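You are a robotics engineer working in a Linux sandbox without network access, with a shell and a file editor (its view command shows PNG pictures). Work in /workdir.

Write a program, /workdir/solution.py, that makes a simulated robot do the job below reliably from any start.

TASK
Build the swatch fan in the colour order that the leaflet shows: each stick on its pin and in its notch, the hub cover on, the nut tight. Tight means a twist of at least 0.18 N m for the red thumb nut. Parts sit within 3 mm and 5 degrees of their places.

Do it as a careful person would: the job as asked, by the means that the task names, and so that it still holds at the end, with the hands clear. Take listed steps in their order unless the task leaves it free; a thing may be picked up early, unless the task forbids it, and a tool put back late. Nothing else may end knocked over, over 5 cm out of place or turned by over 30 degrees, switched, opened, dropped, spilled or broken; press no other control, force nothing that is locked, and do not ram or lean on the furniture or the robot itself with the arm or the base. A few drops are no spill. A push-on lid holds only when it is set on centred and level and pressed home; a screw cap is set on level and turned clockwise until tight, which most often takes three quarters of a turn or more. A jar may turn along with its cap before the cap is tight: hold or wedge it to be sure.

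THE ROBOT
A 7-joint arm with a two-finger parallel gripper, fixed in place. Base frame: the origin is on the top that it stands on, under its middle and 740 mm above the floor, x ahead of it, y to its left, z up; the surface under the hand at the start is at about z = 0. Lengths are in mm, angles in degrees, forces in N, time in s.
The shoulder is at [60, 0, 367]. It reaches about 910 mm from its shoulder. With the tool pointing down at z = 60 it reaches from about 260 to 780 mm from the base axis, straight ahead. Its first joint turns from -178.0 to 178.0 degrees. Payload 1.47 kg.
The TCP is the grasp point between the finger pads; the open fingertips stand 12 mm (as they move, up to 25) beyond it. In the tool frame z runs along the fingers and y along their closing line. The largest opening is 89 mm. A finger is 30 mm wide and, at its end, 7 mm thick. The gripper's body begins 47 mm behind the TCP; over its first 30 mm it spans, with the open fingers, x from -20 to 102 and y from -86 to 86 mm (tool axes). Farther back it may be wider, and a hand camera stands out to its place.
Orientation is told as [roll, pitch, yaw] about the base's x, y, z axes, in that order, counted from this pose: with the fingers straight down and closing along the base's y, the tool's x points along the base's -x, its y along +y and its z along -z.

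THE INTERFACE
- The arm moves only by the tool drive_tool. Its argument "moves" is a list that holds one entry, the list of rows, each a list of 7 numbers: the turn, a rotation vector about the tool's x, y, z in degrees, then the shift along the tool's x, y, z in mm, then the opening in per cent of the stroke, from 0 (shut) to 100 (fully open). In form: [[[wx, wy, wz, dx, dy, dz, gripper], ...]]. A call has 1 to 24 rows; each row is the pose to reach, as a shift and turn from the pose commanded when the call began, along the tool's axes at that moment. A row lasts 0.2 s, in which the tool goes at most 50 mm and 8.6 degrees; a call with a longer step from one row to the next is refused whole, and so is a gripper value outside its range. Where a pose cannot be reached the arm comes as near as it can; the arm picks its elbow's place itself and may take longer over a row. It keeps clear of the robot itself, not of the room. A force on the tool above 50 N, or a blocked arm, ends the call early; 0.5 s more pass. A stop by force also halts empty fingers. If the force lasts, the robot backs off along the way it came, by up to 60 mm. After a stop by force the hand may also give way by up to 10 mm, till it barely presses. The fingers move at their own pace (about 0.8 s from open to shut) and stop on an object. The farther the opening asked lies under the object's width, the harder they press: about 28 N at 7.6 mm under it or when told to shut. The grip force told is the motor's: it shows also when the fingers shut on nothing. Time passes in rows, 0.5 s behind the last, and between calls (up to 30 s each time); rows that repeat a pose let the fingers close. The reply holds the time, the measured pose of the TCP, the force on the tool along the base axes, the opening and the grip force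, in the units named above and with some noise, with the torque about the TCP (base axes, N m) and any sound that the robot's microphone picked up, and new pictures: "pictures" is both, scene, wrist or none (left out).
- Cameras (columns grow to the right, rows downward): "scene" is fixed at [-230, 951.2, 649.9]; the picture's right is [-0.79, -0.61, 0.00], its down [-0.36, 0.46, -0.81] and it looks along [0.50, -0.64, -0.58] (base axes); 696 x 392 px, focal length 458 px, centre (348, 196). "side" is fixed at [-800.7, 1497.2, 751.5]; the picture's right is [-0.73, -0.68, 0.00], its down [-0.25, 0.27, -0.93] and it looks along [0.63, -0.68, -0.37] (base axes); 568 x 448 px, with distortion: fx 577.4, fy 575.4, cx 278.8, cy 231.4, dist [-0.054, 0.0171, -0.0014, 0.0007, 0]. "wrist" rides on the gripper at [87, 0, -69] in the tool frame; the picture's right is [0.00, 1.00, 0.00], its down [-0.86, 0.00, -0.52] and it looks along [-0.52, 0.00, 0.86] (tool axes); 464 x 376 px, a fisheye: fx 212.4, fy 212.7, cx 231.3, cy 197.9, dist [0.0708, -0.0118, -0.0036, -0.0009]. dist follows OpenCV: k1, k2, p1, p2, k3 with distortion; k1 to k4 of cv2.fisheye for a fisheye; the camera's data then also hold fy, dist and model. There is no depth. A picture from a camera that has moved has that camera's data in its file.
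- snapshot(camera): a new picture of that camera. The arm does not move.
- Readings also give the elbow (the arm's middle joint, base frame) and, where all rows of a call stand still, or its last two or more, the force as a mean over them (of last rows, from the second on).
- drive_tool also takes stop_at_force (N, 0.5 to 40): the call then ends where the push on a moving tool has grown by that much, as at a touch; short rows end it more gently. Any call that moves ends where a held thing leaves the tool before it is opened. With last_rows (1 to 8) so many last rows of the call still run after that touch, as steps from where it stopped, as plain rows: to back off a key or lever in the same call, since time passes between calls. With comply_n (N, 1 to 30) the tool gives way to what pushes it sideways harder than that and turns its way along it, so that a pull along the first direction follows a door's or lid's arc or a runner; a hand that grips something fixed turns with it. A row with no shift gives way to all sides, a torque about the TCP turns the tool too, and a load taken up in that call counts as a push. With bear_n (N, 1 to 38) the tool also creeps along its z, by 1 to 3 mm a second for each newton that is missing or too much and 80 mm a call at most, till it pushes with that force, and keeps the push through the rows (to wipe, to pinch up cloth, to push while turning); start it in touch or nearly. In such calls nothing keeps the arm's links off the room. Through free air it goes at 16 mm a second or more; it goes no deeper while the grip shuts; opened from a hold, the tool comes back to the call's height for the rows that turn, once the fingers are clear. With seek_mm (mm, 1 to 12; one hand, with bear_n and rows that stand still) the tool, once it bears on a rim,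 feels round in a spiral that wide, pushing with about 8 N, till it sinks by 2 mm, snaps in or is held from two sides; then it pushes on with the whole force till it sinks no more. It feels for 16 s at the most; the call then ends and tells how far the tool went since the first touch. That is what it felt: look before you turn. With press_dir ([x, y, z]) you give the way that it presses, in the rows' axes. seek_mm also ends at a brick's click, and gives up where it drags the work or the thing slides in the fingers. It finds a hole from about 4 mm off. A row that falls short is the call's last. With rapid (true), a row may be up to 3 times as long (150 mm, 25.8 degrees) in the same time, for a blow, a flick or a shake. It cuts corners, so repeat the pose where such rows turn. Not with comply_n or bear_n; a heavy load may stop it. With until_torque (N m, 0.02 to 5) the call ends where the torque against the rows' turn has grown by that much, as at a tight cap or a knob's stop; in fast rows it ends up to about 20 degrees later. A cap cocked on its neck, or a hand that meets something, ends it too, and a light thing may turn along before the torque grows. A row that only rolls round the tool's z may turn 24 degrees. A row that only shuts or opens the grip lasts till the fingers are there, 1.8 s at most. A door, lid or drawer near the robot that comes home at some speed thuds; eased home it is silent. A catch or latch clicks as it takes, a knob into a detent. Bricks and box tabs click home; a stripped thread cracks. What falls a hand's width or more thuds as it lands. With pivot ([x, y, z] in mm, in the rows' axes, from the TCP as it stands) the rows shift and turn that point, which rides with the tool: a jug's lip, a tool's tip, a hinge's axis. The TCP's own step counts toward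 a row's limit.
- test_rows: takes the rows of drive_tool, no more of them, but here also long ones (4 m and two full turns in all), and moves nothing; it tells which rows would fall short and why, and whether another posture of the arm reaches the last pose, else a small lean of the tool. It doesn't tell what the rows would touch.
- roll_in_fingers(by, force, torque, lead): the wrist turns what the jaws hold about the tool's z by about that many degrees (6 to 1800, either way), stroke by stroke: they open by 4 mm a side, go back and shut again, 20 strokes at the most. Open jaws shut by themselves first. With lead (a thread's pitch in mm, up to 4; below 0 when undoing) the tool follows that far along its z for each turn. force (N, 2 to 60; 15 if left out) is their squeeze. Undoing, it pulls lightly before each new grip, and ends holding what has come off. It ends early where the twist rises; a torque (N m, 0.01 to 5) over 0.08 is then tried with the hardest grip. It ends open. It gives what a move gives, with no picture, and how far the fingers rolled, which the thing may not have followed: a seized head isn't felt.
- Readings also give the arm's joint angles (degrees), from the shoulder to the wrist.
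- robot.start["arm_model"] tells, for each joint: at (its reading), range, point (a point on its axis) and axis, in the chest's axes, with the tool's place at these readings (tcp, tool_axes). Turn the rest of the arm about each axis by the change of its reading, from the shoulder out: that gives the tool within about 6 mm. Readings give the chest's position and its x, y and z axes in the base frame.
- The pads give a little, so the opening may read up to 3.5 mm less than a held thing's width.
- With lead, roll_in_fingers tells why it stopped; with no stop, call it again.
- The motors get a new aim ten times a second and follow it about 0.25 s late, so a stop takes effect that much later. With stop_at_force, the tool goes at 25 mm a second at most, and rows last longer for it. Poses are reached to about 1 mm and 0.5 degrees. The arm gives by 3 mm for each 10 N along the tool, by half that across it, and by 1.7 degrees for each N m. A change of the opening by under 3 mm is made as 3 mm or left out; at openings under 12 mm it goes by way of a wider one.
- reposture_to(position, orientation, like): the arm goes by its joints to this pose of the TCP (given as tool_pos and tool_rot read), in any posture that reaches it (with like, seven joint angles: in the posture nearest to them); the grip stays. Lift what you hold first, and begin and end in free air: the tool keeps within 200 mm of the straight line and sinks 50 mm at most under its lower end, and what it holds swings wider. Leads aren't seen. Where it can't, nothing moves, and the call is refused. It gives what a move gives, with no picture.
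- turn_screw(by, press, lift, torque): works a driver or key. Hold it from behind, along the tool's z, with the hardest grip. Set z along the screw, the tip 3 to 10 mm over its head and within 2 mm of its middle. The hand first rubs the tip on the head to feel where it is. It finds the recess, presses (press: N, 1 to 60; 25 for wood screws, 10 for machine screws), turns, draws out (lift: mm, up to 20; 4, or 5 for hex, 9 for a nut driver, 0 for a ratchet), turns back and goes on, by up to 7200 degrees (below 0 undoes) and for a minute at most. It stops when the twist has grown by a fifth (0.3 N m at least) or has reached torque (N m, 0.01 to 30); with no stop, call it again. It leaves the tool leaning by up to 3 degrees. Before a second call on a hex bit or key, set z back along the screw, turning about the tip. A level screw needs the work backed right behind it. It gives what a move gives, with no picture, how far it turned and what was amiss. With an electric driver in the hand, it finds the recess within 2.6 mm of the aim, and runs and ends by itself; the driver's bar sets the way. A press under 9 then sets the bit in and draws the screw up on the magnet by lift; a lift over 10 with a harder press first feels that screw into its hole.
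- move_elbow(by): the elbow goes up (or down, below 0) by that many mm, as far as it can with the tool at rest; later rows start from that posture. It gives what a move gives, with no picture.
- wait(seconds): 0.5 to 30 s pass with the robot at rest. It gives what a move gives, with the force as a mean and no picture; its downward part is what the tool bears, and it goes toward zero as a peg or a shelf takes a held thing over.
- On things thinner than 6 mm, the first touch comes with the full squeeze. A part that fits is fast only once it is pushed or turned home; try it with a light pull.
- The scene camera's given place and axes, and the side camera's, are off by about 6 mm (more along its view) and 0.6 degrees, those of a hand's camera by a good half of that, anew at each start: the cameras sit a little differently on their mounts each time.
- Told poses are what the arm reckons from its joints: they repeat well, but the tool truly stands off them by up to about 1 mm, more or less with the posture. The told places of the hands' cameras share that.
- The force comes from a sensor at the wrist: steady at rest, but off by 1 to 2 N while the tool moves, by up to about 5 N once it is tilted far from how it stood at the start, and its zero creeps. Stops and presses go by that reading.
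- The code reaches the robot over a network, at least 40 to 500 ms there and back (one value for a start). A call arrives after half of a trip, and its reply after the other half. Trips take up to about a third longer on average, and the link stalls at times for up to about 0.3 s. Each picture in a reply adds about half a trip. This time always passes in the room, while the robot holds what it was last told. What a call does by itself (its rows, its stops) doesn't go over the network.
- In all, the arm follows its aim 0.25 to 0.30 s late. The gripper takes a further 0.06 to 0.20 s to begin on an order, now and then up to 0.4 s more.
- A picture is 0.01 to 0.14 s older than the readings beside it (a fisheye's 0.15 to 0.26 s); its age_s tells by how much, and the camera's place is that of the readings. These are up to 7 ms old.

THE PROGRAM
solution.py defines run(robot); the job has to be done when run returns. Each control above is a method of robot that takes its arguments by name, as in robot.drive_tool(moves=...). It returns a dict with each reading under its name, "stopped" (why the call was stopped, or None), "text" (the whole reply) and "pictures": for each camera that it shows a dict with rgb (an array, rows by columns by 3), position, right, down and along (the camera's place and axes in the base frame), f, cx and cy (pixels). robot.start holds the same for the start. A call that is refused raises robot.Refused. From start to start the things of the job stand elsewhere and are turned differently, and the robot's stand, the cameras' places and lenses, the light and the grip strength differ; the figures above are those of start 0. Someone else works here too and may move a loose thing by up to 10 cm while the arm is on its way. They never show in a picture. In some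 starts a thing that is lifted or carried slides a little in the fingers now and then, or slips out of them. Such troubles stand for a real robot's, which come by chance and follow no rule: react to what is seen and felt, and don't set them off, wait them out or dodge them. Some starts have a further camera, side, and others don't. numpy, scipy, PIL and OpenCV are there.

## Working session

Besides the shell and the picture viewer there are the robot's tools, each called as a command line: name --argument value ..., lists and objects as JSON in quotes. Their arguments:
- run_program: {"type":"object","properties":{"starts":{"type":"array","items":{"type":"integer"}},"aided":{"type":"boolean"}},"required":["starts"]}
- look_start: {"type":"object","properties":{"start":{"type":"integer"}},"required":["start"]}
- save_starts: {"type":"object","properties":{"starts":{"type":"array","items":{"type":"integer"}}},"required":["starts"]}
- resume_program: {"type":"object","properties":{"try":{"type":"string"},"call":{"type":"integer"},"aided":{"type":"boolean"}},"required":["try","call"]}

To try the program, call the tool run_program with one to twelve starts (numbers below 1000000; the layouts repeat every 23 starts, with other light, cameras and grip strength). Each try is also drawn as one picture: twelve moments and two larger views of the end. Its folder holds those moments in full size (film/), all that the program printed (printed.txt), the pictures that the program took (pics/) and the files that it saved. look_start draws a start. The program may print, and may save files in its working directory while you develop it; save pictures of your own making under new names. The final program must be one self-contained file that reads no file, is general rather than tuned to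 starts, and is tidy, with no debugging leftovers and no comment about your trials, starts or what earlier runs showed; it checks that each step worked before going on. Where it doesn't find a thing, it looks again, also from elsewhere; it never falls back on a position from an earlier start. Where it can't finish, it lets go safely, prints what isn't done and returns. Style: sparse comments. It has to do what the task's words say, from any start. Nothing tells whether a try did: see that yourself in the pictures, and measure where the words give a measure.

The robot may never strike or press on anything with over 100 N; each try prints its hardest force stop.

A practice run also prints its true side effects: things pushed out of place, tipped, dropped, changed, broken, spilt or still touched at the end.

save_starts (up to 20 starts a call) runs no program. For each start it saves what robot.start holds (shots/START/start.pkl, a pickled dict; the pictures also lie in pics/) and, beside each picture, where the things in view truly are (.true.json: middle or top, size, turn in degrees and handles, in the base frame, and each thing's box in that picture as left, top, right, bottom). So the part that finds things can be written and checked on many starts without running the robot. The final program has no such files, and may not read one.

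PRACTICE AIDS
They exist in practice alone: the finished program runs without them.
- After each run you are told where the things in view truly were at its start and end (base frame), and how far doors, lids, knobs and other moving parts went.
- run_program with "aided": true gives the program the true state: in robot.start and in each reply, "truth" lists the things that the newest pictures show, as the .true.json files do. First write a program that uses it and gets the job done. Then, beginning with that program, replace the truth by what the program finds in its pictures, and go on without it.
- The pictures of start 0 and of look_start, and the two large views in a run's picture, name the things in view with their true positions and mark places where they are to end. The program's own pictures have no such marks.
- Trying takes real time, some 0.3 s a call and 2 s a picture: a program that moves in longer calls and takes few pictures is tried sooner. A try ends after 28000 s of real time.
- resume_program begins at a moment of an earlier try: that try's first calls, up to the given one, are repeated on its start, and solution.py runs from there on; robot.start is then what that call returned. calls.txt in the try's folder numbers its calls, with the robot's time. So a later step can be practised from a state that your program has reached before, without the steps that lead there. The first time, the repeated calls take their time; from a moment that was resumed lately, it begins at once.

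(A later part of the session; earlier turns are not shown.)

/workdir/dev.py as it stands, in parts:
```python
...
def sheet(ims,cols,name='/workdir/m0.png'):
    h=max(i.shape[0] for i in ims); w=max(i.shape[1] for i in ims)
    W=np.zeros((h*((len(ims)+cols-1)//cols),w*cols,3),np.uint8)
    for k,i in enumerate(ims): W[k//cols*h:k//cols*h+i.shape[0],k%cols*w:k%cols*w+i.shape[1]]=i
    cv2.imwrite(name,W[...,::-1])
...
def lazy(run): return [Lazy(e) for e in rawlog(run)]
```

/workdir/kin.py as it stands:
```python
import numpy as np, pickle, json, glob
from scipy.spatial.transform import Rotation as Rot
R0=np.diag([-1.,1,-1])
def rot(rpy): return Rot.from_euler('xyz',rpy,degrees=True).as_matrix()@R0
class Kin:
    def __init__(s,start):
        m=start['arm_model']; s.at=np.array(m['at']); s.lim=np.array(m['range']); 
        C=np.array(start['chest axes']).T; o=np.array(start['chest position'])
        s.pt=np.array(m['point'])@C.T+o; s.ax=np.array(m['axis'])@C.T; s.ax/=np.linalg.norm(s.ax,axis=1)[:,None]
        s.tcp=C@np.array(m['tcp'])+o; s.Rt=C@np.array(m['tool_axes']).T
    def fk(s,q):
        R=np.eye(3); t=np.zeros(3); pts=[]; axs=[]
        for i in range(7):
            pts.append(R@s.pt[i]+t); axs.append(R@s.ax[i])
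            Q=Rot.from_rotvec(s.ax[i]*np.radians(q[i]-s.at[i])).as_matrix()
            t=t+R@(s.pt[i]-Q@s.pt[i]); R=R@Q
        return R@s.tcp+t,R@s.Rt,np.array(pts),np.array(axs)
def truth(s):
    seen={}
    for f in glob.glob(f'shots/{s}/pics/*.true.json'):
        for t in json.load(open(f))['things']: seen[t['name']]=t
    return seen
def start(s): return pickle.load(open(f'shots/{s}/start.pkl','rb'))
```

run_program --starts '[100,101,102,103,104,105,106,107]' --aided true

```text
start 100: the program ran to its end; ended at 1007 s after 524 calls; force stops 0; side effects: none; picture: runs/030_start100/film.png
truly, at the start (base frame, mm): swatch stand middle [174.0, 369.0, 27.0], turned 11.0 degrees; blue swatch stick middle [338.0, 673.0, 17.0], turned -3.0 degrees; red swatch stick middle [336.0, 639.0, 17.0], turned -3.0 degrees; black swatch stick middle [334.0, 605.0, 17.0], turned -3.0 degrees; yellow swatch stick middle [332.0, 571.0, 17.0], turned -3.0 degrees; pink swatch stick middle [330.0, 537.0, 17.0], turned -3.0 degrees; hub cover middle [216.0, 612.0, 12.0], turned -93.0 degrees; green swatch stick middle [315.0, 163.0, 17.0], turned 6.0 degrees; brown swatch stick middle [318.0, 130.0, 17.0], turned 6.0 degrees; orange swatch stick middle [321.0, 96.0, 17.0], turned 6.0 degrees; purple swatch stick middle [325.0, 62.0, 17.0], turned 6.0 degrees; teal swatch stick middle [328.0, 28.0, 17.0], turned 6.0 degrees; red thumb nut middle [218.0, 129.0, 11.0], turned -24.0 degrees; grey swatch tray middle [278.0, 91.0, 9.0], turned -84.0 degrees; swatch fan leaflet middle [561.0, 175.0, 133.0], turned -84.0 degrees; white swatch tray middle [291.0, 607.0, 9.0], turned -93.0 degrees
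truly, at the end (base frame, mm): swatch stand middle [173.0, 369.0, 27.0], turned 11.0 degrees; blue swatch stick middle [159.0, 477.0, 18.0], turned 128.0 degrees; red swatch stick middle [79.0, 332.0, 25.0], turned -179.0 degrees; black swatch stick middle [275.0, 369.0, 25.0], turned 20.0 degrees; yellow swatch stick middle [96.0, 391.0, 25.0], turned 146.0 degrees; pink swatch stick middle [236.0, 419.0, 25.0], turned 56.0 degrees; hub cover middle [216.0, 614.0, 12.0], turned 50.0 degrees; green swatch stick middle [117.0, 414.0, 25.0], turned 128.0 degrees; brown swatch stick middle [260.0, 397.0, 25.0], turned 38.0 degrees; orange swatch stick middle [82.0, 363.0, 25.0], turned 164.0 degrees; purple swatch stick middle [208.0, 432.0, 26.0], turned 72.0 degrees; teal swatch stick middle [145.0, 430.0, 25.0], turned 111.0 degrees; red thumb nut middle [218.0, 129.0, 11.0], turned -24.0 degrees; white swatch tray middle [291.0, 609.0, 9.0], turned -93.0 degrees
truly, parts that move: pink mailer right inner wall turns from 90 (shut) to 0 (open) degrees: 0 at the start, 0 to 0 on the way, 0 at the end; pink mailer right wall top turns from 90 (shut) to 0 (open) degrees: 0 at the start, 0 to 0 on the way, 0 at the end; pink mailer right outer wall turns from 90 (shut) to 0 (open) degrees: -0 at the start, -0 to -0 on the way, -0 at the end; pink mailer right front ear turns from 90 (shut) to 0 (open) degrees: -0 at the start, -0 to -0 on the way, -0 at the end
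!! t=218.2 install: chaos drop
!! t=290.3 install: chaos drop
!! t=356.9 install: chaos drop
!! t=461.2 install: chaos drop
!! t=480.6 pick: the pink stick is not where it was
!! t=504.6 pick: the hand was held up on its way
!! t=527.3 pick: the pink stick is not where it was
!! t=546.4 pick: the pink stick is not where it was
!! t=570.5 pick: the hand was held up on its way
!! t=581.8 pick: the fingers met something beside the pink stick
!! t=593.0 pick: the fingers met something beside the pink stick
!! t=641.9 install: the pink stick is not in its seat
!! t=763.3 install: chaos drop
!! t=843.3 pick: the blue stick is not where it was
!! t=880.4 pick: the fingers met something beside the blue stick
!! t=891.0 pick: the fingers met something beside the blue stick
!! t=901.8 pick: the fingers met something beside the blue stick
!! t=920.6 pick: the fingers met something beside the blue stick
!! t=931.2 pick: the fingers met something beside the blue stick
!! t=941.7 pick: the fingers met something beside the blue stick
!! t=960.8 pick: the fingers met something beside the blue stick
!! t=973.0 pick: the fingers met something beside the blue stick
!! t=984.0 pick: the fingers met something beside the blue stick
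!! t=1003.7 pick: the fingers met something beside the blue stick
Stopped because the fingers met something beside the blue stick. Not done: the blue stick is not in place; the purple stick is not in place; the hub cover is not in place; the thumb nut is not in place; the nut is not tight.

start 101: the program ran to its end; ended at 694 s after 400 calls; force stops 0; side effects: none; picture: runs/030_start101/film.png
truly, at the start (base frame, mm): swatch stand middle [416.0, 145.0, 27.0], turned -40.0 degrees; blue swatch stick middle [748.0, 283.0, 17.0], turned -52.0 degrees; red swatch stick middle [721.0, 262.0, 17.0], turned -52.0 degrees; black swatch stick middle [695.0, 241.0, 17.0], turned -52.0 degrees; yellow swatch stick middle [668.0, 220.0, 17.0], turned -52.0 degrees; pink swatch stick middle [641.0, 199.0, 17.0], turned -52.0 degrees; hub cover middle [622.0, 334.0, 12.0], turned -142.0 degrees; green swatch stick middle [350.0, -87.0, 17.0], turned -32.0 degrees; brown swatch stick middle [332.0, -116.0, 17.0], turned -32.0 degrees; orange swatch stick middle [314.0, -145.0, 17.0], turned -32.0 degrees; purple swatch stick middle [296.0, -173.0, 17.0], turned -32.0 degrees; teal swatch stick middle [278.0, -202.0, 17.0], turned -32.0 degrees; red thumb nut middle [214.0, -82.0, 11.0], turned -122.0 degrees; white swatch tray middle [668.0, 275.0, 9.0], turned -142.0 degrees
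truly, at the end (base frame, mm): swatch stand middle [416.0, 144.0, 27.0], turned -40.0 degrees; blue swatch stick middle [470.0, 185.0, 25.0], turned 41.0 degrees; red swatch stick middle [328.0, 194.0, 25.0], turned 131.0 degrees; black swatch stick middle [480.0, 66.0, 25.0], turned -31.0 degrees; yellow swatch stick middle [384.0, 219.0, 25.0], turned 95.0 degrees; pink swatch stick middle [495.0, 128.0, 25.0], turned 5.0 degrees; hub cover middle [394.0, 117.0, 34.0], turned 42.0 degrees; green swatch stick middle [416.0, 217.0, 25.0], turned 77.0 degrees; brown swatch stick middle [493.0, 96.0, 25.0], turned -13.0 degrees; orange swatch stick middle [353.0, 211.0, 25.0], turned 113.0 degrees; purple swatch stick middle [487.0, 158.0, 25.0], turned 23.0 degrees; teal swatch stick middle [446.0, 205.0, 25.0], turned 60.0 degrees; red thumb nut middle [394.0, 118.0, 55.0], turned 166.0 degrees; grey swatch tray middle [278.0, -122.0, 9.0], turned -122.0 degrees; white swatch tray middle [668.0, 275.0, 9.0], turned -142.0 degrees; swatch fan leaflet middle [582.0, -224.0, 133.0], turned -134.0 degrees
!! t=140.4 install: chaos drop
!! t=324.1 install: chaos drop
!! t=375.2 install: chaos drop
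!! t=424.1 install: chaos drop
!! t=472.9 install: the brown stick is not in its seat
!! t=552.7 note: a part has slipped out of the fingers
!! t=636.2 install: chaos drop
!! t=679.0 tighten: quick end
The fan is built and the nut is tight.

start 102: the program ran to its end; ended at 1501 s after 753 calls; force stops 0; side effects: none; picture: runs/030_start102/film.png
truly, at the start (base frame, mm): swatch stand middle [269.0, 335.0, 27.0], turned -159.0 degrees; blue swatch stick middle [316.0, 684.0, 17.0], turned 7.0 degrees; red swatch stick middle [321.0, 651.0, 17.0], turned 7.0 degrees; black swatch stick middle [325.0, 617.0, 17.0], turned 7.0 degrees; yellow swatch stick middle [329.0, 583.0, 17.0], turned 7.0 degrees; pink swatch stick middle [334.0, 550.0, 17.0], turned 7.0 degrees; hub cover middle [208.0, 602.0, 12.0], turned -83.0 degrees; green swatch stick middle [333.0, 156.0, 17.0], turned 0.0 degrees; brown swatch stick middle [333.0, 122.0, 17.0], turned 0.0 degrees; orange swatch stick middle [333.0, 88.0, 17.0], turned 0.0 degrees; purple swatch stick middle [333.0, 54.0, 17.0], turned 0.0 degrees; teal swatch stick middle [333.0, 20.0, 17.0], turned 0.0 degrees; red thumb nut middle [210.0, 35.0, 11.0], turned 28.0 degrees; grey swatch tray middle [290.0, 88.0, 9.0], turned -90.0 degrees; white swatch tray middle [282.0, 611.0, 9.0], turned -83.0 degrees
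truly, at the end (base frame, mm): swatch stand middle [269.0, 334.0, 27.0], turned -158.0 degrees; blue swatch stick middle [279.0, 268.0, 25.0], turned -77.0 degrees; red swatch stick middle [355.0, 389.0, 25.0], turned 13.0 degrees; black swatch stick middle [325.0, 617.0, 17.0], turned 7.0 degrees; yellow swatch stick middle [350.0, 326.0, 25.0], turned -23.0 degrees; pink swatch stick middle [216.0, 274.0, 25.0], turned -114.0 degrees; hub cover middle [208.0, 602.0, 12.0], turned -83.0 degrees; green swatch stick middle [333.0, 300.0, 25.0], turned -41.0 degrees; brown swatch stick middle [266.0, 329.0, 29.0], turned -113.0 degrees; orange swatch stick middle [358.0, 356.0, 25.0], turned -5.0 degrees; purple swatch stick middle [246.0, 265.0, 25.0], turned -96.0 degrees; teal swatch stick middle [309.0, 279.0, 25.0], turned -59.0 degrees; red thumb nut middle [210.0, 35.0, 11.0], turned 28.0 degrees; grey swatch tray middle [290.0, 89.0, 9.0], turned -90.0 degrees; white swatch tray middle [282.0, 611.0, 9.0], turned -82.0 degrees
!! t=134.3 install: chaos drop
!! t=158.6 install: the orange stick would not go down
!! t=265.4 install: chaos drop
!! t=436.4 install: chaos drop
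!! t=571.9 install: chaos drop
!! t=772.4 pick: not found: brown stick
!! t=878.2 travel: there is no free way for the hand
!! t=1184.9 pick: not found: brown stick
!! t=1278.8 pick: not found: brown stick
time cap

start 103: the program ran to its end; ended at 415 s after 198 calls; force stops 0; side effects: none; picture: runs/030_start103/film.png
truly, at the start (base frame, mm): swatch stand middle [399.0, -319.0, 27.0], turned 178.0 degrees; blue swatch stick middle [734.0, -316.0, 17.0], turned -90.0 degrees; red swatch stick middle [700.0, -316.0, 17.0], turned -90.0 degrees; black swatch stick middle [666.0, -316.0, 17.0], turned -90.0 degrees; yellow swatch stick middle [632.0, -316.0, 17.0], turned -90.0 degrees; pink swatch stick middle [598.0, -316.0, 17.0], turned -90.0 degrees; hub cover middle [667.0, -198.0, 12.0], turned 180.0 degrees; green swatch stick middle [194.0, -327.0, 17.0], turned -90.0 degrees; brown swatch stick middle [160.0, -326.0, 17.0], turned -90.0 degrees; orange swatch stick middle [126.0, -326.0, 17.0], turned -90.0 degrees; purple swatch stick middle [92.0, -326.0, 17.0], turned -90.0 degrees; teal swatch stick middle [58.0, -326.0, 17.0], turned -90.0 degrees; red thumb nut middle [70.0, -205.0, 11.0], turned 168.0 degrees; swatch fan leaflet middle [225.0, -551.0, 133.0], turned 173.0 degrees; grey swatch tray middle [126.0, -283.0, 9.0], turned 180.0 degrees
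truly, at the end (base frame, mm): swatch stand middle [399.0, -319.0, 27.0], turned 178.0 degrees; blue swatch stick middle [734.0, -316.0, 17.0], turned -90.0 degrees; red swatch stick middle [500.0, -303.0, 25.0], turned -10.0 degrees; black swatch stick middle [666.0, -316.0, 17.0], turned -90.0 degrees; yellow swatch stick middle [469.0, -358.0, 25.0], turned -47.0 degrees; pink swatch stick middle [598.0, -316.0, 17.0], turned -90.0 degrees; hub cover middle [667.0, -198.0, 12.0], turned 180.0 degrees; green swatch stick middle [350.0, -319.0, 15.0], turned -73.0 degrees; brown swatch stick middle [160.0, -326.0, 17.0], turned -90.0 degrees; orange swatch stick middle [489.0, -333.0, 25.0], turned -29.0 degrees; purple swatch stick middle [92.0, -326.0, 17.0], turned -90.0 degrees; teal swatch stick middle [58.0, -326.0, 17.0], turned -90.0 degrees; red thumb nut middle [70.0, -205.0, 11.0], turned 168.0 degrees; swatch fan leaflet middle [225.0, -551.0, 133.0], turned 173.0 degrees; grey swatch tray middle [126.0, -283.0, 9.0], turned 180.0 degrees; white swatch tray middle [667.0, -273.0, 9.0], turned 180.0 degrees
!! t=235.7 install: chaos drop
!! t=250.5 pick: the fingers met something beside the green stick
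!! t=272.4 pick: the fingers met something beside the green stick
!! t=284.1 pick: the fingers met something beside the green stick
!! t=296.0 pick: the fingers met something beside the green stick
!! t=318.1 pick: the fingers met something beside the green stick
!! t=329.8 pick: the fingers met something beside the green stick
!! t=341.6 pick: the fingers met something beside the green stick
!! t=363.4 pick: the fingers met something beside the green stick
!! t=375.2 pick: the fingers met something beside the green stick
!! t=388.5 pick: the fingers met something beside the green stick
!! t=410.5 pick: the fingers met something beside the green stick
Stopped because the fingers met something beside the green stick. Not done: the green stick is not in place; the teal stick is not in place; the blue stick is not in place; the purple stick is not in place; the pink stick is not in place; the brown stick is not in place; the black stick is not in place; the hub cover is not in place; the thumb nut is not in place; the nut is not tight.

start 104: the program ran to its end; ended at 947 s after 516 calls; force stops 0; side effects: none; picture: runs/030_start104/film.png
truly, at the start (base frame, mm): swatch stand middle [231.0, 359.0, 27.0], turned -85.0 degrees; blue swatch stick middle [335.0, 691.0, 17.0], turned 3.0 degrees; red swatch stick middle [336.0, 657.0, 17.0], turned 3.0 degrees; black swatch stick middle [338.0, 624.0, 17.0], turned 3.0 degrees; yellow swatch stick middle [340.0, 590.0, 17.0], turned 3.0 degrees; pink swatch stick middle [341.0, 556.0, 17.0], turned 3.0 degrees; hub cover middle [220.0, 618.0, 12.0], turned -87.0 degrees; green swatch stick middle [337.0, 145.0, 17.0], turned -10.0 degrees; brown swatch stick middle [331.0, 112.0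, 17.0], turned -10.0 degrees; orange swatch stick middle [325.0, 78.0, 17.0], turned -10.0 degrees; purple swatch stick middle [319.0, 45.0, 17.0], turned -10.0 degrees; teal swatch stick middle [312.0, 11.0, 17.0], turned -10.0 degrees; red thumb nut middle [238.0, 143.0, 11.0], turned -5.0 degrees; white swatch tray middle [295.0, 621.0, 9.0], turned -87.0 degrees
truly, at the end (base frame, mm): swatch stand middle [231.0, 356.0, 27.0], turned -85.0 degrees; blue swatch stick middle [298.0, 346.0, 25.0], turned -4.0 degrees; red swatch stick middle [204.0, 455.0, 25.0], turned 86.0 degrees; black swatch stick middle [220.0, 255.0, 25.0], turned -77.0 degrees; yellow swatch stick middle [262.0, 431.0, 25.0], turned 50.0 degrees; pink swatch stick middle [274.0, 288.0, 25.0], turned -40.0 degrees; hub cover middle [198.0, 354.0, 34.0], turned 56.0 degrees; green swatch stick middle [283.0, 407.0, 25.0], turned 32.0 degrees; brown swatch stick middle [251.0, 267.0, 25.0], turned -58.0 degrees; orange swatch stick middle [236.0, 447.0, 25.0], turned 68.0 degrees; purple swatch stick middle [291.0, 315.0, 25.0], turned -22.0 degrees; teal swatch stick middle [295.0, 378.0, 25.0], turned 14.0 degrees; red thumb nut middle [197.0, 354.0, 55.0], turned -90.0 degrees; grey swatch tray middle [282.0, 86.0, 9.0], turned -100.0 degrees; white swatch tray middle [294.0, 621.0, 9.0], turned -87.0 degrees; swatch fan leaflet middle [575.0, 215.0, 133.0], turned -91.0 degrees
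!! t=140.3 survey: not found: orange stick
!! t=258.9 install: the red stick would not go down
!! t=270.3 install: the red stick would not go down
!! t=329.7 install: the red stick is not in its seat
!! t=399.6 install: chaos drop
!! t=483.9 install: chaos drop
!! t=694.7 install: chaos drop
!! t=746.1 install: chaos drop
!! t=813.7 install: chaos drop
!! t=828.9 note: a part has slipped out of the fingers
!! t=930.5 tighten: quick end
The fan is built and the nut is tight.

start 105: the program ran to its end; ended at 379 s after 198 calls; force stops 0; side effects: none; picture: runs/030_start105/film.png
truly, at the start (base frame, mm): swatch stand middle [343.0, -249.0, 27.0], turned -94.0 degrees; blue swatch stick middle [697.0, -328.0, 17.0], turned -89.0 degrees; red swatch stick middle [663.0, -329.0, 17.0], turned -89.0 degrees; black swatch stick middle [629.0, -330.0, 17.0], turned -89.0 degrees; yellow swatch stick middle [595.0, -330.0, 17.0], turned -89.0 degrees; pink swatch stick middle [561.0, -331.0, 17.0], turned -89.0 degrees; hub cover middle [626.0, -211.0, 12.0], turned -179.0 degrees; green swatch stick middle [143.0, -303.0, 17.0], turned -74.0 degrees; brown swatch stick middle [111.0, -313.0, 17.0], turned -74.0 degrees; orange swatch stick middle [78.0, -323.0, 17.0], turned -74.0 degrees; purple swatch stick middle [46.0, -332.0, 17.0], turned -74.0 degrees; teal swatch stick middle [13.0, -342.0, 17.0], turned -74.0 degrees; red thumb nut middle [5.0, -231.0, 11.0], turned 31.0 degrees; white swatch tray middle [628.0, -286.0, 9.0], turned -179.0 degrees
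truly, at the end (base frame, mm): swatch stand middle [342.0, -248.0, 27.0], turned -94.0 degrees; blue swatch stick middle [697.0, -328.0, 17.0], turned -89.0 degrees; red swatch stick middle [330.0, -146.0, 25.0], turned 77.0 degrees; black swatch stick middle [629.0, -329.0, 17.0], turned -89.0 degrees; yellow swatch stick middle [370.0, -263.0, 15.0], turned 96.0 degrees; pink swatch stick middle [561.0, -331.0, 17.0], turned -89.0 degrees; hub cover middle [627.0, -211.0, 12.0], turned -179.0 degrees; green swatch stick middle [143.0, -303.0, 17.0], turned -74.0 degrees; brown swatch stick middle [111.0, -313.0, 17.0], turned -74.0 degrees; orange swatch stick middle [360.0, -159.0, 25.0], turned 59.0 degrees; purple swatch stick middle [46.0, -332.0, 17.0], turned -74.0 degrees; teal swatch stick middle [13.0, -342.0, 17.0], turned -74.0 degrees; red thumb nut middle [5.0, -231.0, 11.0], turned 31.0 degrees; swatch fan leaflet middle [282.0, -549.0, 133.0], turned -179.0 degrees; white swatch tray middle [628.0, -286.0, 9.0], turned -179.0 degrees; grey swatch tray middle [66.0, -281.0, 9.0], turned -164.0 degrees
!! t=111.4 install: chaos drop
!! t=223.3 install: chaos drop
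!! t=238.1 pick: the fingers met something beside the yellow stick
!! t=255.0 pick: the fingers met something beside the yellow stick
!! t=266.7 pick: the fingers met something beside the yellow stick
!! t=278.2 pick: the fingers met something beside the yellow stick
!! t=295.6 pick: the fingers met something beside the yellow stick
!! t=306.9 pick: the fingers met something beside the yellow stick
!! t=318.2 pick: the fingers met something beside the yellow stick
!! t=335.3 pick: the fingers met something beside the yellow stick
!! t=346.6 pick: the fingers met something beside the yellow stick
!! t=358.0 pick: the fingers met something beside the yellow stick
!! t=374.9 pick: the fingers met something beside the yellow stick
Stopped because the fingers met something beside the yellow stick. Not done: the yellow stick is not in place; the green stick is not in place; the teal stick is not in place; the blue stick is not in place; the purple stick is not in place; the pink stick is not in place; the brown stick is not in place; the black stick is not in place; the hub cover is not in place; the thumb nut is not in place; the nut is not tight.

start 106: the program ran to its end; ended at 699 s after 372 calls; force stops 0; side effects: none; picture: runs/030_start106/film.png
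truly, at the start (base frame, mm): swatch stand middle [391.0, 199.0, 27.0], turned -55.0 degrees; blue swatch stick middle [752.0, 351.0, 17.0], turned -50.0 degrees; red swatch stick middle [726.0, 329.0, 17.0], turned -50.0 degrees; black swatch stick middle [700.0, 307.0, 17.0], turned -50.0 degrees; yellow swatch stick middle [674.0, 285.0, 17.0], turned -50.0 degrees; pink swatch stick middle [648.0, 263.0, 17.0], turned -50.0 degrees; hub cover middle [624.0, 397.0, 12.0], turned -140.0 degrees; green swatch stick middle [365.0, -11.0, 17.0], turned -42.0 degrees; brown swatch stick middle [343.0, -36.0, 17.0], turned -42.0 degrees; orange swatch stick middle [320.0, -61.0, 17.0], turned -42.0 degrees; purple swatch stick middle [297.0, -86.0, 17.0], turned -42.0 degrees; teal swatch stick middle [274.0, -111.0, 17.0], turned -42.0 degrees; red thumb nut middle [290.0, 48.0, 11.0], turned 139.0 degrees; grey swatch tray middle [288.0, -32.0, 9.0], turned -132.0 degrees; swatch fan leaflet middle [500.0, -183.0, 133.0], turned -137.0 degrees
truly, at the end (base frame, mm): swatch stand middle [386.0, 196.0, 27.0], turned -54.0 degrees; blue swatch stick middle [448.0, 221.0, 25.0], turned 27.0 degrees; red swatch stick middle [312.0, 266.0, 25.0], turned 117.0 degrees; black swatch stick middle [429.0, 104.0, 25.0], turned -45.0 degrees; yellow swatch stick middle [374.0, 276.0, 25.0], turned 81.0 degrees; pink swatch stick middle [458.0, 160.0, 25.0], turned -9.0 degrees; hub cover middle [358.0, 175.0, 34.0], turned 21.0 degrees; green swatch stick middle [404.0, 266.0, 25.0], turned 63.0 degrees; brown swatch stick middle [447.0, 129.0, 25.0], turned -28.0 degrees; orange swatch stick middle [343.0, 276.0, 25.0], turned 98.0 degrees; purple swatch stick middle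 [458.0, 191.0, 25.0], turned 9.0 degrees; teal swatch stick middle [430.0, 247.0, 25.0], turned 45.0 degrees; red thumb nut middle [358.0, 176.0, 55.0], turned 64.0 degrees; grey swatch tray middle [289.0, -30.0, 9.0], turned -132.0 degrees; swatch fan leaflet middle [500.0, -183.0, 133.0], turned -137.0 degrees; white swatch tray middle [672.0, 340.0, 9.0], turned -140.0 degrees
!! t=175.0 install: chaos drop
!! t=236.4 install: chaos drop
!! t=298.5 install: chaos drop
!! t=407.8 install: chaos drop
!! t=655.7 install: the thumb nut missed the stud
!! t=683.3 tighten: quick end
The fan is built and the nut is tight.

start 107: the program ran to its end; ended at 1502 s after 719 calls; force stops 0; side effects: none; picture: runs/030_start107/film.png
truly, at the start (base frame, mm): swatch stand middle [231.0, 351.0, 27.0], turned -95.0 degrees; blue swatch stick middle [330.0, 693.0, 17.0], turned 1.0 degrees; red swatch stick middle [331.0, 659.0, 17.0], turned 1.0 degrees; black swatch stick middle [332.0, 625.0, 17.0], turned 1.0 degrees; yellow swatch stick middle [332.0, 591.0, 17.0], turned 1.0 degrees; pink swatch stick middle [333.0, 557.0, 17.0], turned 1.0 degrees; hub cover middle [213.0, 623.0, 12.0], turned -89.0 degrees; green swatch stick middle [313.0, 153.0, 17.0], turned -1.0 degrees; brown swatch stick middle [312.0, 119.0, 17.0], turned -1.0 degrees; orange swatch stick middle [312.0, 85.0, 17.0], turned -1.0 degrees; purple swatch stick middle [312.0, 51.0, 17.0], turned -1.0 degrees; teal swatch stick middle [311.0, 17.0, 17.0], turned -1.0 degrees; red thumb nut middle [196.0, 139.0, 11.0], turned -110.0 degrees; white swatch tray middle [288.0, 625.0, 9.0], turned -89.0 degrees
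truly, at the end (base frame, mm): swatch stand middle [231.0, 350.0, 27.0], turned -95.0 degrees; blue swatch stick middle [294.0, 328.0, 25.0], turned -15.0 degrees; red swatch stick middle [222.0, 452.0, 25.0], turned 76.0 degrees; black swatch stick middle [202.0, 253.0, 25.0], turned -87.0 degrees; yellow swatch stick middle [275.0, 418.0, 25.0], turned 39.0 degrees; pink swatch stick middle [261.0, 276.0, 25.0], turned -50.0 degrees; hub cover middle [196.0, 354.0, 34.0], turned -35.0 degrees; green swatch stick middle [291.0, 391.0, 25.0], turned 22.0 degrees; brown swatch stick middle [234.0, 259.0, 25.0], turned -68.0 degrees; orange swatch stick middle [251.0, 438.0, 23.0], turned 57.0 degrees; purple swatch stick middle [282.0, 299.0, 25.0], turned -32.0 degrees; teal swatch stick middle [297.0, 360.0, 23.0], turned 4.0 degrees; red thumb nut middle [239.0, 219.0, 7.0], turned -125.0 degrees; white swatch tray middle [288.0, 625.0, 9.0], turned -89.0 degrees; grey swatch tray middle [269.0, 85.0, 9.0], turned -91.0 degrees
!! t=160.7 install: chaos drop
!! t=219.4 install: the orange stick is not in its seat
!! t=357.3 install: chaos drop
!! t=476.1 install: chaos drop
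!! t=573.6 install: chaos drop
!! t=678.6 install: chaos drop
!! t=870.5 install: chaos drop
!! t=984.4 pick: not found: thumb nut
!! t=1069.3 pick: not found: thumb nut
!! t=1153.9 pick: not found: thumb nut
!! t=1244.0 pick: not found: thumb nut
!! t=1330.8 pick: not found: thumb nut
!! t=1418.0 pick: not found: thumb nut
time cap
```

```bash
cd /workdir; grep -h DROP runs/030_start*/trace.txt | cut -c1-170; grep -n -B4 -A3 "left the tool" runs/030_start10[14]/trace.txt | cut -c1-230
```

```text
 218.2 c100 p30 DROP green stick lift [300.0, 163.0, 132.0] [([316.0, 162.0, 19.0], 5.0, 20)]
 290.3 c135 p38 DROP teal stick lift [316.0, 27.0, 90.0] [([326.0, 25.0, 20.0], -9.0, 0)]
 356.9 c170 p46 DROP blue stick carry [257.0, 547.0, 108.0] [([284.0, 585.0, 21.0], -106.0, 1)]
 461.2 c226 p60 DROP pink stick carry [198.0, 369.0, 108.0] [([224.0, 411.0, 30.0], 41.0, 26)]
 763.3 c390 p110 DROP hub cover carry [206.0, 463.0, 108.0] [([211.0, 506.0, 22.0], 33.0, 9)]
 140.4 c62 p21 DROP orange stick carry [376.0, -22.0, 108.0] [([361.0, -64.0, 17.0], -107.0, 13)]
 324.1 c173 p50 DROP purple stick lift [284.0, -166.0, 122.0] [([295.0, -175.0, 18.0], -27.0, 3)]
 375.2 c206 p58 DROP pink stick lift [633.0, 211.0, 92.0] [([641.0, 199.0, 17.0], -52.0, 0)]
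 424.1 c240 p66 DROP brown stick lift [321.0, -109.0, 102.0] [([335.0, -115.0, 19.0], -40.0, 17)]
 636.2 c365 p97 DROP thumb nut lift [220.0, -85.0, 106.0] [([214.0, -82.0, 11.0], -128.0, 0)]
 134.3 c61 p21 DROP orange stick lift [320.0, 88.0, 119.0] [([333.0, 90.0, 19.0], 0.0, 19)]
 265.4 c140 p39 DROP green stick lift [318.0, 156.0, 120.0] [([334.0, 157.0, 17.0], 0.0, 0)]
 436.4 c235 p62 DROP pink stick carry [264.0, 384.0, 108.0] [([275.0, 397.0, 29.0], -84.0, 0)]
 571.9 c306 p89 DROP brown stick carry [257.0, 366.0, 108.0] [([266.0, 329.0, 29.0], -113.0, 4)]
 235.7 c99 p31 DROP green stick carry [376.0, -295.0, 108.0] [([350.0, -319.0, 15.0], -73.0, 0)]
 399.6 c181 p65 DROP orange stick lift [312.0, 82.0, 97.0] [([323.0, 78.0, 17.0], -9.0, 0)]
 483.9 c223 p76 DROP yellow stick lift [326.0, 591.0, 113.0] [([340.0, 590.0, 17.0], 2.0, 0)]
 694.7 c354 p109 DROP brown stick lift [317.0, 114.0, 95.0] [([330.0, 112.0, 17.0], -11.0, 0)]
 746.1 c388 p117 DROP black stick lift [325.0, 623.0, 125.0] [([338.0, 624.0, 17.0], 2.0, 0)]
 813.7 c429 p129 DROP hub cover lift [220.0, 619.0, 122.0] [([219.0, 618.0, 12.0], -72.0, 0)]
 111.4 c41 p16 DROP red stick carry [578.0, -330.0, 108.0] [([618.0, -337.0, 21.0], -113.0, 2)]
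 223.3 c99 p30 DROP yellow stick carry [334.0, -260.0, 108.0] [([370.0, -263.0, 15.0], 96.0, 0)]
 175.0 c78 p25 DROP yellow stick lift [667.0, 295.0, 89.0] [([674.0, 285.0, 17.0], -50.0, 0)]
 236.4 c113 p33 DROP green stick lift [356.0, -1.0, 96.0] [([366.0, -10.0, 17.0], -42.0, 0)]
 298.5 c147 p41 DROP teal stick lift [265.0, -101.0, 116.0] [([272.0, -107.0, 17.0], -42.0, 0)]
 407.8 c202 p54 DROP purple stick lift [288.0, -76.0, 90.0] [([295.0, -83.0, 19.0], -44.0, 18)]
 160.7 c61 p21 DROP orange stick carry [255.0, 287.0, 108.0] [([296.0, 225.0, 2.0], 10.0, 179)]
 357.3 c161 p48 DROP teal stick lift [298.0, 17.0, 131.0] [([307.0, 15.0, 17.0], -1.0, 162)]
 476.1 c216 p61 DROP purple stick carry [306.0, 173.0, 108.0] [([317.0, 120.0, 21.0], -39.0, 0)]
 573.6 c270 p75 DROP brown stick lift [299.0, 119.0, 129.0] [([311.0, 116.0, 18.0], 4.0, 3)]
 678.6 c324 p89 DROP hub cover carry [197.0, 356.0, 108.0] [([207.0, 405.0, 34.0], 57.0, 0)]
 870.5 c419 p111 DROP thumb nut carry [218.0, 243.0, 108.0] [([239.0, 219.0, 7.0], -125.0, 180)]
```

```bash
cd /workdir; sed -n 1,150p runs/030_start104/trace.txt | cut -c1-150 | grep -v travel
```

```text
   4.3 c4 p0 spot_stand [194.6, 355.6, -2.5, 0.0, -0.2, -85.1] 0.90
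  15.3 c10 p3 spot_stand [195.0, 355.5, -2.6, 0.0, -0.1, -85.1] 0.96
  15.3 c10 p3 spot_stand [196.5, 359.0, -3.2, -0.2, 0.5, -84.9] 0.99
  15.3 c10 p3 spot_stand [199.1, 355.9, -3.3, 0.1, -0.0, -84.9] 0.99
  15.3 c10 p3 fit calibrate 0.98 [-1.1, -2.1, -0.1, -0.0, 0.1, -0.0] mount [0.2, 3.0, -1.7, -0.0, 0.1, 0.1]
  30.4 c16 p6 read_leaflet ['red', 'orange', 'yellow', 'green', 'teal', 'blue', 'purple', 'pink', 'brown', 'black'] [478.2, 216.3, 0.0, -0.0, -0.0, -9
  54.7 c26 p11 spot_stand [195.2, 357.7, -1.0, 0.1, -0.2, -84.9] 0.90
  54.7 c26 p11 spot_stand [196.9, 355.2, -0.6, 0.1, 0.3, -85.0] 0.81
  54.7 c26 p11 spot_stand [197.6, 357.5, 0.1, -0.0, 0.1, -85.0] 0.84
  54.7 c26 p11 spot_stand [196.4, 357.1, 0.8, -0.0, -0.0, -85.3] 0.88
  54.7 c26 p11 spot_stand [196.4, 356.6, -0.3, -0.0, 0.2, -84.9] 0.98
  54.7 c26 p11 fit calibrate 0.88 [-0.2, 0.3, 0.0, -0.0, 0.1, -0.1] mount [-0.8, -1.8, -1.1, -0.3, 0.1, 0.1]
  54.7 c26 p11 hunches [[280.0, 159.2, 14.0, 0.0, 0.0, -10.9], [277.5, 642.0, 14.0, 0.0, 0.0, 8.2], [303.3, 72.6, 14.0, 0.0, 0.0, 131.6], [282.9, 618.
  74.8 c28 p12 spot yellow stick [268.6, 89.4, 15.9, -0.3, 0.9, -10.1]
  74.8 c28 p12 spot green stick [279.5, 156.7, 28.2, 0.5, 5.5, -10.3]
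  74.8 c28 p12 spot teal stick [256.4, 29.7, 26.5, 1.4, 4.6, -12.8]
  74.8 c28 p12 spot purple stick [262.3, 61.6, 27.0, 0.9, 5.2, -12.4]
  74.8 c28 p12 spot brown stick [274.6, 122.4, 14.8, 0.4, 0.4, -10.0]
  83.9 c30 p13 spot red stick [279.6, 655.6, 14.6, -0.3, 0.4, 2.6]
  83.9 c30 p13 spot blue stick [278.1, 689.7, 13.8, -0.3, 0.1, 2.6]
  83.9 c30 p13 spot black stick [281.4, 620.8, 13.9, 0.3, 0.3, 3.0]
 118.2 c44 p20 hunches []
 136.6 c52 p24 spot pink stick [286.3, 560.4, 2.4, 1.0, -3.7, 0.7]
 140.3 c54 p25 !! survey Trouble not found: orange stick [26.6, 342.2, 169.5, -0.2, -0.1, 135.4] [91.6, -6.6, 4.1, 154.2, 0.6, 32.4, 139.8] []
 150.1 c57 p26 spot_stand [196.8, 356.9, 0.3, 0.2, -0.1, -85.0] 0.86
 161.2 c63 p29 spot_stand [195.6, 356.7, 1.6, 0.0, -0.0, -85.3] 0.92
 161.2 c63 p29 spot_stand [196.8, 356.9, 0.0, -0.1, 0.0, -84.9] 0.99
 161.2 c63 p29 spot_stand [196.9, 356.2, 0.7, 0.0, 0.2, -85.0] 0.97
 161.2 c63 p29 fit calibrate 0.97 [-0.4, -0.3, -0.0, -0.1, 0.1, 0.0] mount [0.4, 2.4, 1.6, 0.4, -0.1, -0.0]
 176.6 c69 p32 read_leaflet ['red', 'orange', 'yellow', 'green', 'teal', 'blue', 'purple', 'pink', 'brown', 'black'] [479.2, 217.1, 0.0, -0.0, -0.0, -
 201.0 c79 p37 spot_stand [194.9, 358.3, -1.0, -0.0, -0.1, -84.9] 0.87
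 201.0 c79 p37 spot_stand [196.2, 354.9, -1.0, 0.2, 0.3, -85.0] 0.79
 201.0 c79 p37 spot_stand [197.9, 357.2, -0.5, -0.1, 0.2, -85.0] 0.83
 201.0 c79 p37 spot_stand [196.8, 356.7, 0.7, -0.0, -0.0, -85.3] 0.88
 201.0 c79 p37 spot_stand [196.2, 356.7, -0.7, 0.0, 0.1, -84.9] 1.00
 201.0 c79 p37 fit calibrate 0.88 [0.0, 0.3, 0.0, -0.1, 0.2, -0.1] mount [-0.3, -2.3, -1.6, -0.3, 0.0, 0.0]
 201.0 c79 p37 hunches []
 219.5 c89 p42 hunches []
 229.2 c93 p44 spot orange stick [268.2, 89.8, 13.9, 0.3, -0.1, -10.1]
 229.2 c93 p44 spot hub cover [198.1, 344.3, 26.0, 4.2, 0.6, 0.0]
 229.2 c93 p44 spot thumb nut [238.5, 143.7, 6.2, -0.1, -0.2, 0.0]
 229.2 c93 p44 survey ===== survey
 236.4 c95 p45 spot red stick [280.4, 655.6, 16.8, -0.1, 1.9, 2.8]
 239.0 c97 p46 fit pick 0.89 [0.0, 0.2, -3.4, 0.2, -1.9, -0.1]
 243.6 c99 p46 grip 0 -> 10.7 G=28.0 F=[0.1, -0.2, -0.8]
 246.2 c101 p46 pick red stick held [-43.2, -0.1, -20.3, 0.5, -0.2, 0.2]
 253.6 c103 p47 fit size_up 0.96 [0.2, 0.6, 1.1, -0.1, -0.2, -0.2]
 253.6 c103 p47 spot_stand [196.5, 357.5, -0.4, -0.0, -0.2, -85.0] 0.87
 256.4 c105 p48 fit size_up 0.93 [-1.1, 0.1, 2.0, -0.3, 0.7, -0.4]
 256.4 c105 p48 spot_stand [196.4, 357.6, -0.8, 0.2, 0.1, -84.9] 0.99
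 258.9 c107 p48 lower 5.6 F=[0.2, -0.6, -0.6]
 258.9 c107 p48 !! install Trouble the red stick would not go down [202.6, 445.2, 44.5, -0.2, -0.3, 86.5] [79.4, 32.5, -6.2, 127.6, 8.9, 20.1, 159.4] 
 260.1 c108 p48 grip 0 -> 10.7 G=28.0 F=[0.2, -0.8, 0.2]
 262.8 c110 p48 recover done
 265.1 c112 p49 fit size_up 0.95 [0.8, -0.2, -1.5, -0.1, 1.5, 0.2]
 265.1 c112 p49 spot_stand [196.6, 357.9, -0.5, 0.0, -0.1, -85.0] 0.85
 267.8 c114 p50 fit size_up 0.90 [-0.6, 0.2, 0.9, -0.2, 0.2, -0.3]
 267.8 c114 p50 spot_stand [196.8, 357.7, -0.6, 0.2, 0.0, -84.8] 1.00
 270.3 c116 p50 lower 5.4 F=[0.2, -1.0, -0.5]
 270.3 c116 p50 !! install Trouble the red stick would not go down [202.5, 444.2, 46.3, 1.7, -1.8, 86.6] [75.7, 31.5, -2.9, 129.7, 7.1, 16.7, 160.0] [
 271.5 c117 p50 grip 0 -> 10.7 G=27.9 F=[0.2, -0.9, -0.7]
 283.7 c122 p50 lower 6.7 F=[-0.1, -0.8, -0.3]
 285.1 c123 p50 grip 17.0 -> 16.8 G=0.0 F=[0.1, -0.6, -1.0]
 289.0 c126 p50 put_back done
 294.4 c128 p51 spot_stand [196.6, 356.5, -0.4, 0.0, 0.1, -84.9] 0.91
 294.4 c128 p51 inspect 0 seated
 294.4 c128 p51 recover done
 299.9 c130 p52 spot red stick [280.9, 655.4, 16.1, 1.3, 0.6, 4.0]
 302.6 c132 p53 fit pick 0.90 [0.2, 0.3, -1.5, 2.3, -0.7, -0.0]
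 306.9 c134 p53 grip 0 -> 11.5 G=27.7 F=[0.3, -0.4, -0.1]
 309.4 c136 p53 pick red stick held [-42.3, 0.2, -20.8, 3.6, -0.3, -0.0]
 316.9 c138 p54 fit size_up 0.82 [3.2, -0.6, -5.6, 0.2, -2.7, 0.7]
 316.9 c138 p54 spot_stand [196.5, 357.1, -0.4, 0.0, -0.2, -84.9] 0.82
 319.8 c140 p55 fit size_up 0.83 [-0.2, 0.3, 0.6, 0.3, 0.8, 0.1]
 319.8 c140 p55 spot_stand [196.2, 357.8, -0.5, 0.0, -0.1, -85.0] 0.96
 323.4 c142 p55 lower -1.2 F=[0.9, -0.8, -0.6]
 324.8 c143 p55 grip 17.0 -> 17.2 G=0.0 F=[0.4, -0.9, -0.9]
 327.3 c145 p56 spot_stand [196.2, 357.6, -0.4, 0.0, -0.2, -85.0] 0.90
 327.3 c145 p56 fit sits 0.77 [-2.6, 0.9, 3.0, 0.1, 2.6, -1.0]
 327.3 c145 p56 sits red stick False
 329.7 c147 p57 spot_stand [196.5, 357.7, 0.2, -0.1, -0.1, -84.9] 0.92
 329.7 c147 p57 fit sits 0.98 [-2.5, 1.6, 3.4, 0.0, 2.7, -1.2]
 329.7 c147 p57 sits red stick False
 329.7 c147 p57 !! install Trouble the red stick is not in its seat [203.2, 463.9, 78.1, -0.2, -0.3, 87.5] [74.3, 29.0, -1.3, 124.8, 0.8, 26.1, 164.9]
 331.2 c148 p57 recover done
 333.4 c150 p58 spot red stick [197.3, 399.0, 24.1, -2.6, 1.2, 84.7]
 336.0 c152 p59 fit pick 0.87 [0.0, -0.3, 1.9, -0.4, 0.8, 0.1]
 340.3 c154 p59 grip 0 -> 10.7 G=28.3 F=[0.8, -0.7, -0.3]
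 342.8 c156 p59 pick red stick held [-43.0, 0.0, -17.3, -1.4, 3.2, -0.0]
 345.1 c158 p60 fit size_up 0.96 [-0.0, 0.5, 0.7, 0.2, -0.5, 0.0]
 345.1 c158 p60 spot_stand [196.1, 357.3, -0.1, 0.0, -0.2, -84.8] 0.86
 347.9 c160 p61 fit size_up 0.95 [-0.3, -0.2, 0.8, 0.1, 0.2, 0.1]
 347.9 c160 p61 spot_stand [196.7, 357.8, -0.6, 0.3, 0.1, -84.7] 0.98
 350.9 c162 p61 lower 2.0 F=[0.2, -0.8, -0.5]
 369.6 c164 p61 note STOP  F=[-0.7, -2.7, 4.8] M=[0.18, 0.04, -0.05] the tool went since the first touch: [0.4, -0.7, -0.3]
```

```bash
cd /workdir; cat > t28.py <<'E'
from dev import *
L=lazy(sys.argv[1]); idx=[int(x) for x in sys.argv[2].split(',')]
sc=float(sys.argv[3]) if len(sys.argv)>3 else 1.4
sheet([cv2.resize(L[i].reply['pictures']['wrist']['rgb'],None,fx=sc,fy=sc,interpolation=cv2.INTER_CUBIC) for i in idx],int(sys.argv[4]) if len(sys.argv)>4 else 2)
p=L[0].reply['pictures']['wrist']; print({k:v for k,v in p.items() if k!='rgb'})
E
python t28.py 030_start104 8,12,13,48; grep -n "slipped" runs/030_start10[14]/trace.txt | cut -c1-200
```

```text
{'position': array([102.4, 358.8, 389.9]), 'right': array([-0.19,  0.98,  0.  ]), 'down': array([0.84, 0.16, 0.52]), 'along': array([ 0.51,  0.1 , -0.86]), 'f': 212.4, 'cx': 231.3, 'cy': 197.9, 'fy': 212.7, 'dist': array([ 0.07, -0.01, -0.  , -0.  ]), 'model': 'fisheye', 'age_s': 0.207}
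runs/030_start101/trace.txt:320: 552.7 c314 p86 !! note Trouble a part has slipped out of the fingers [621.8, 333.7, 108.6, -0.1, -0.4, 60.2] [30.6, 51.0, 0.1, 78.0, -0.2, 50.6, 150.6] []
runs/030_start104/trace.txt:400: 828.9 c438 p131 !! note Trouble a part has slipped out of the fingers [218.7, 618.8, 106.7, -0.1, -0.4, 97.4] [83.0, 48.8, -9.7, 83.1, 9.5, 48.6, 152.9] []
```

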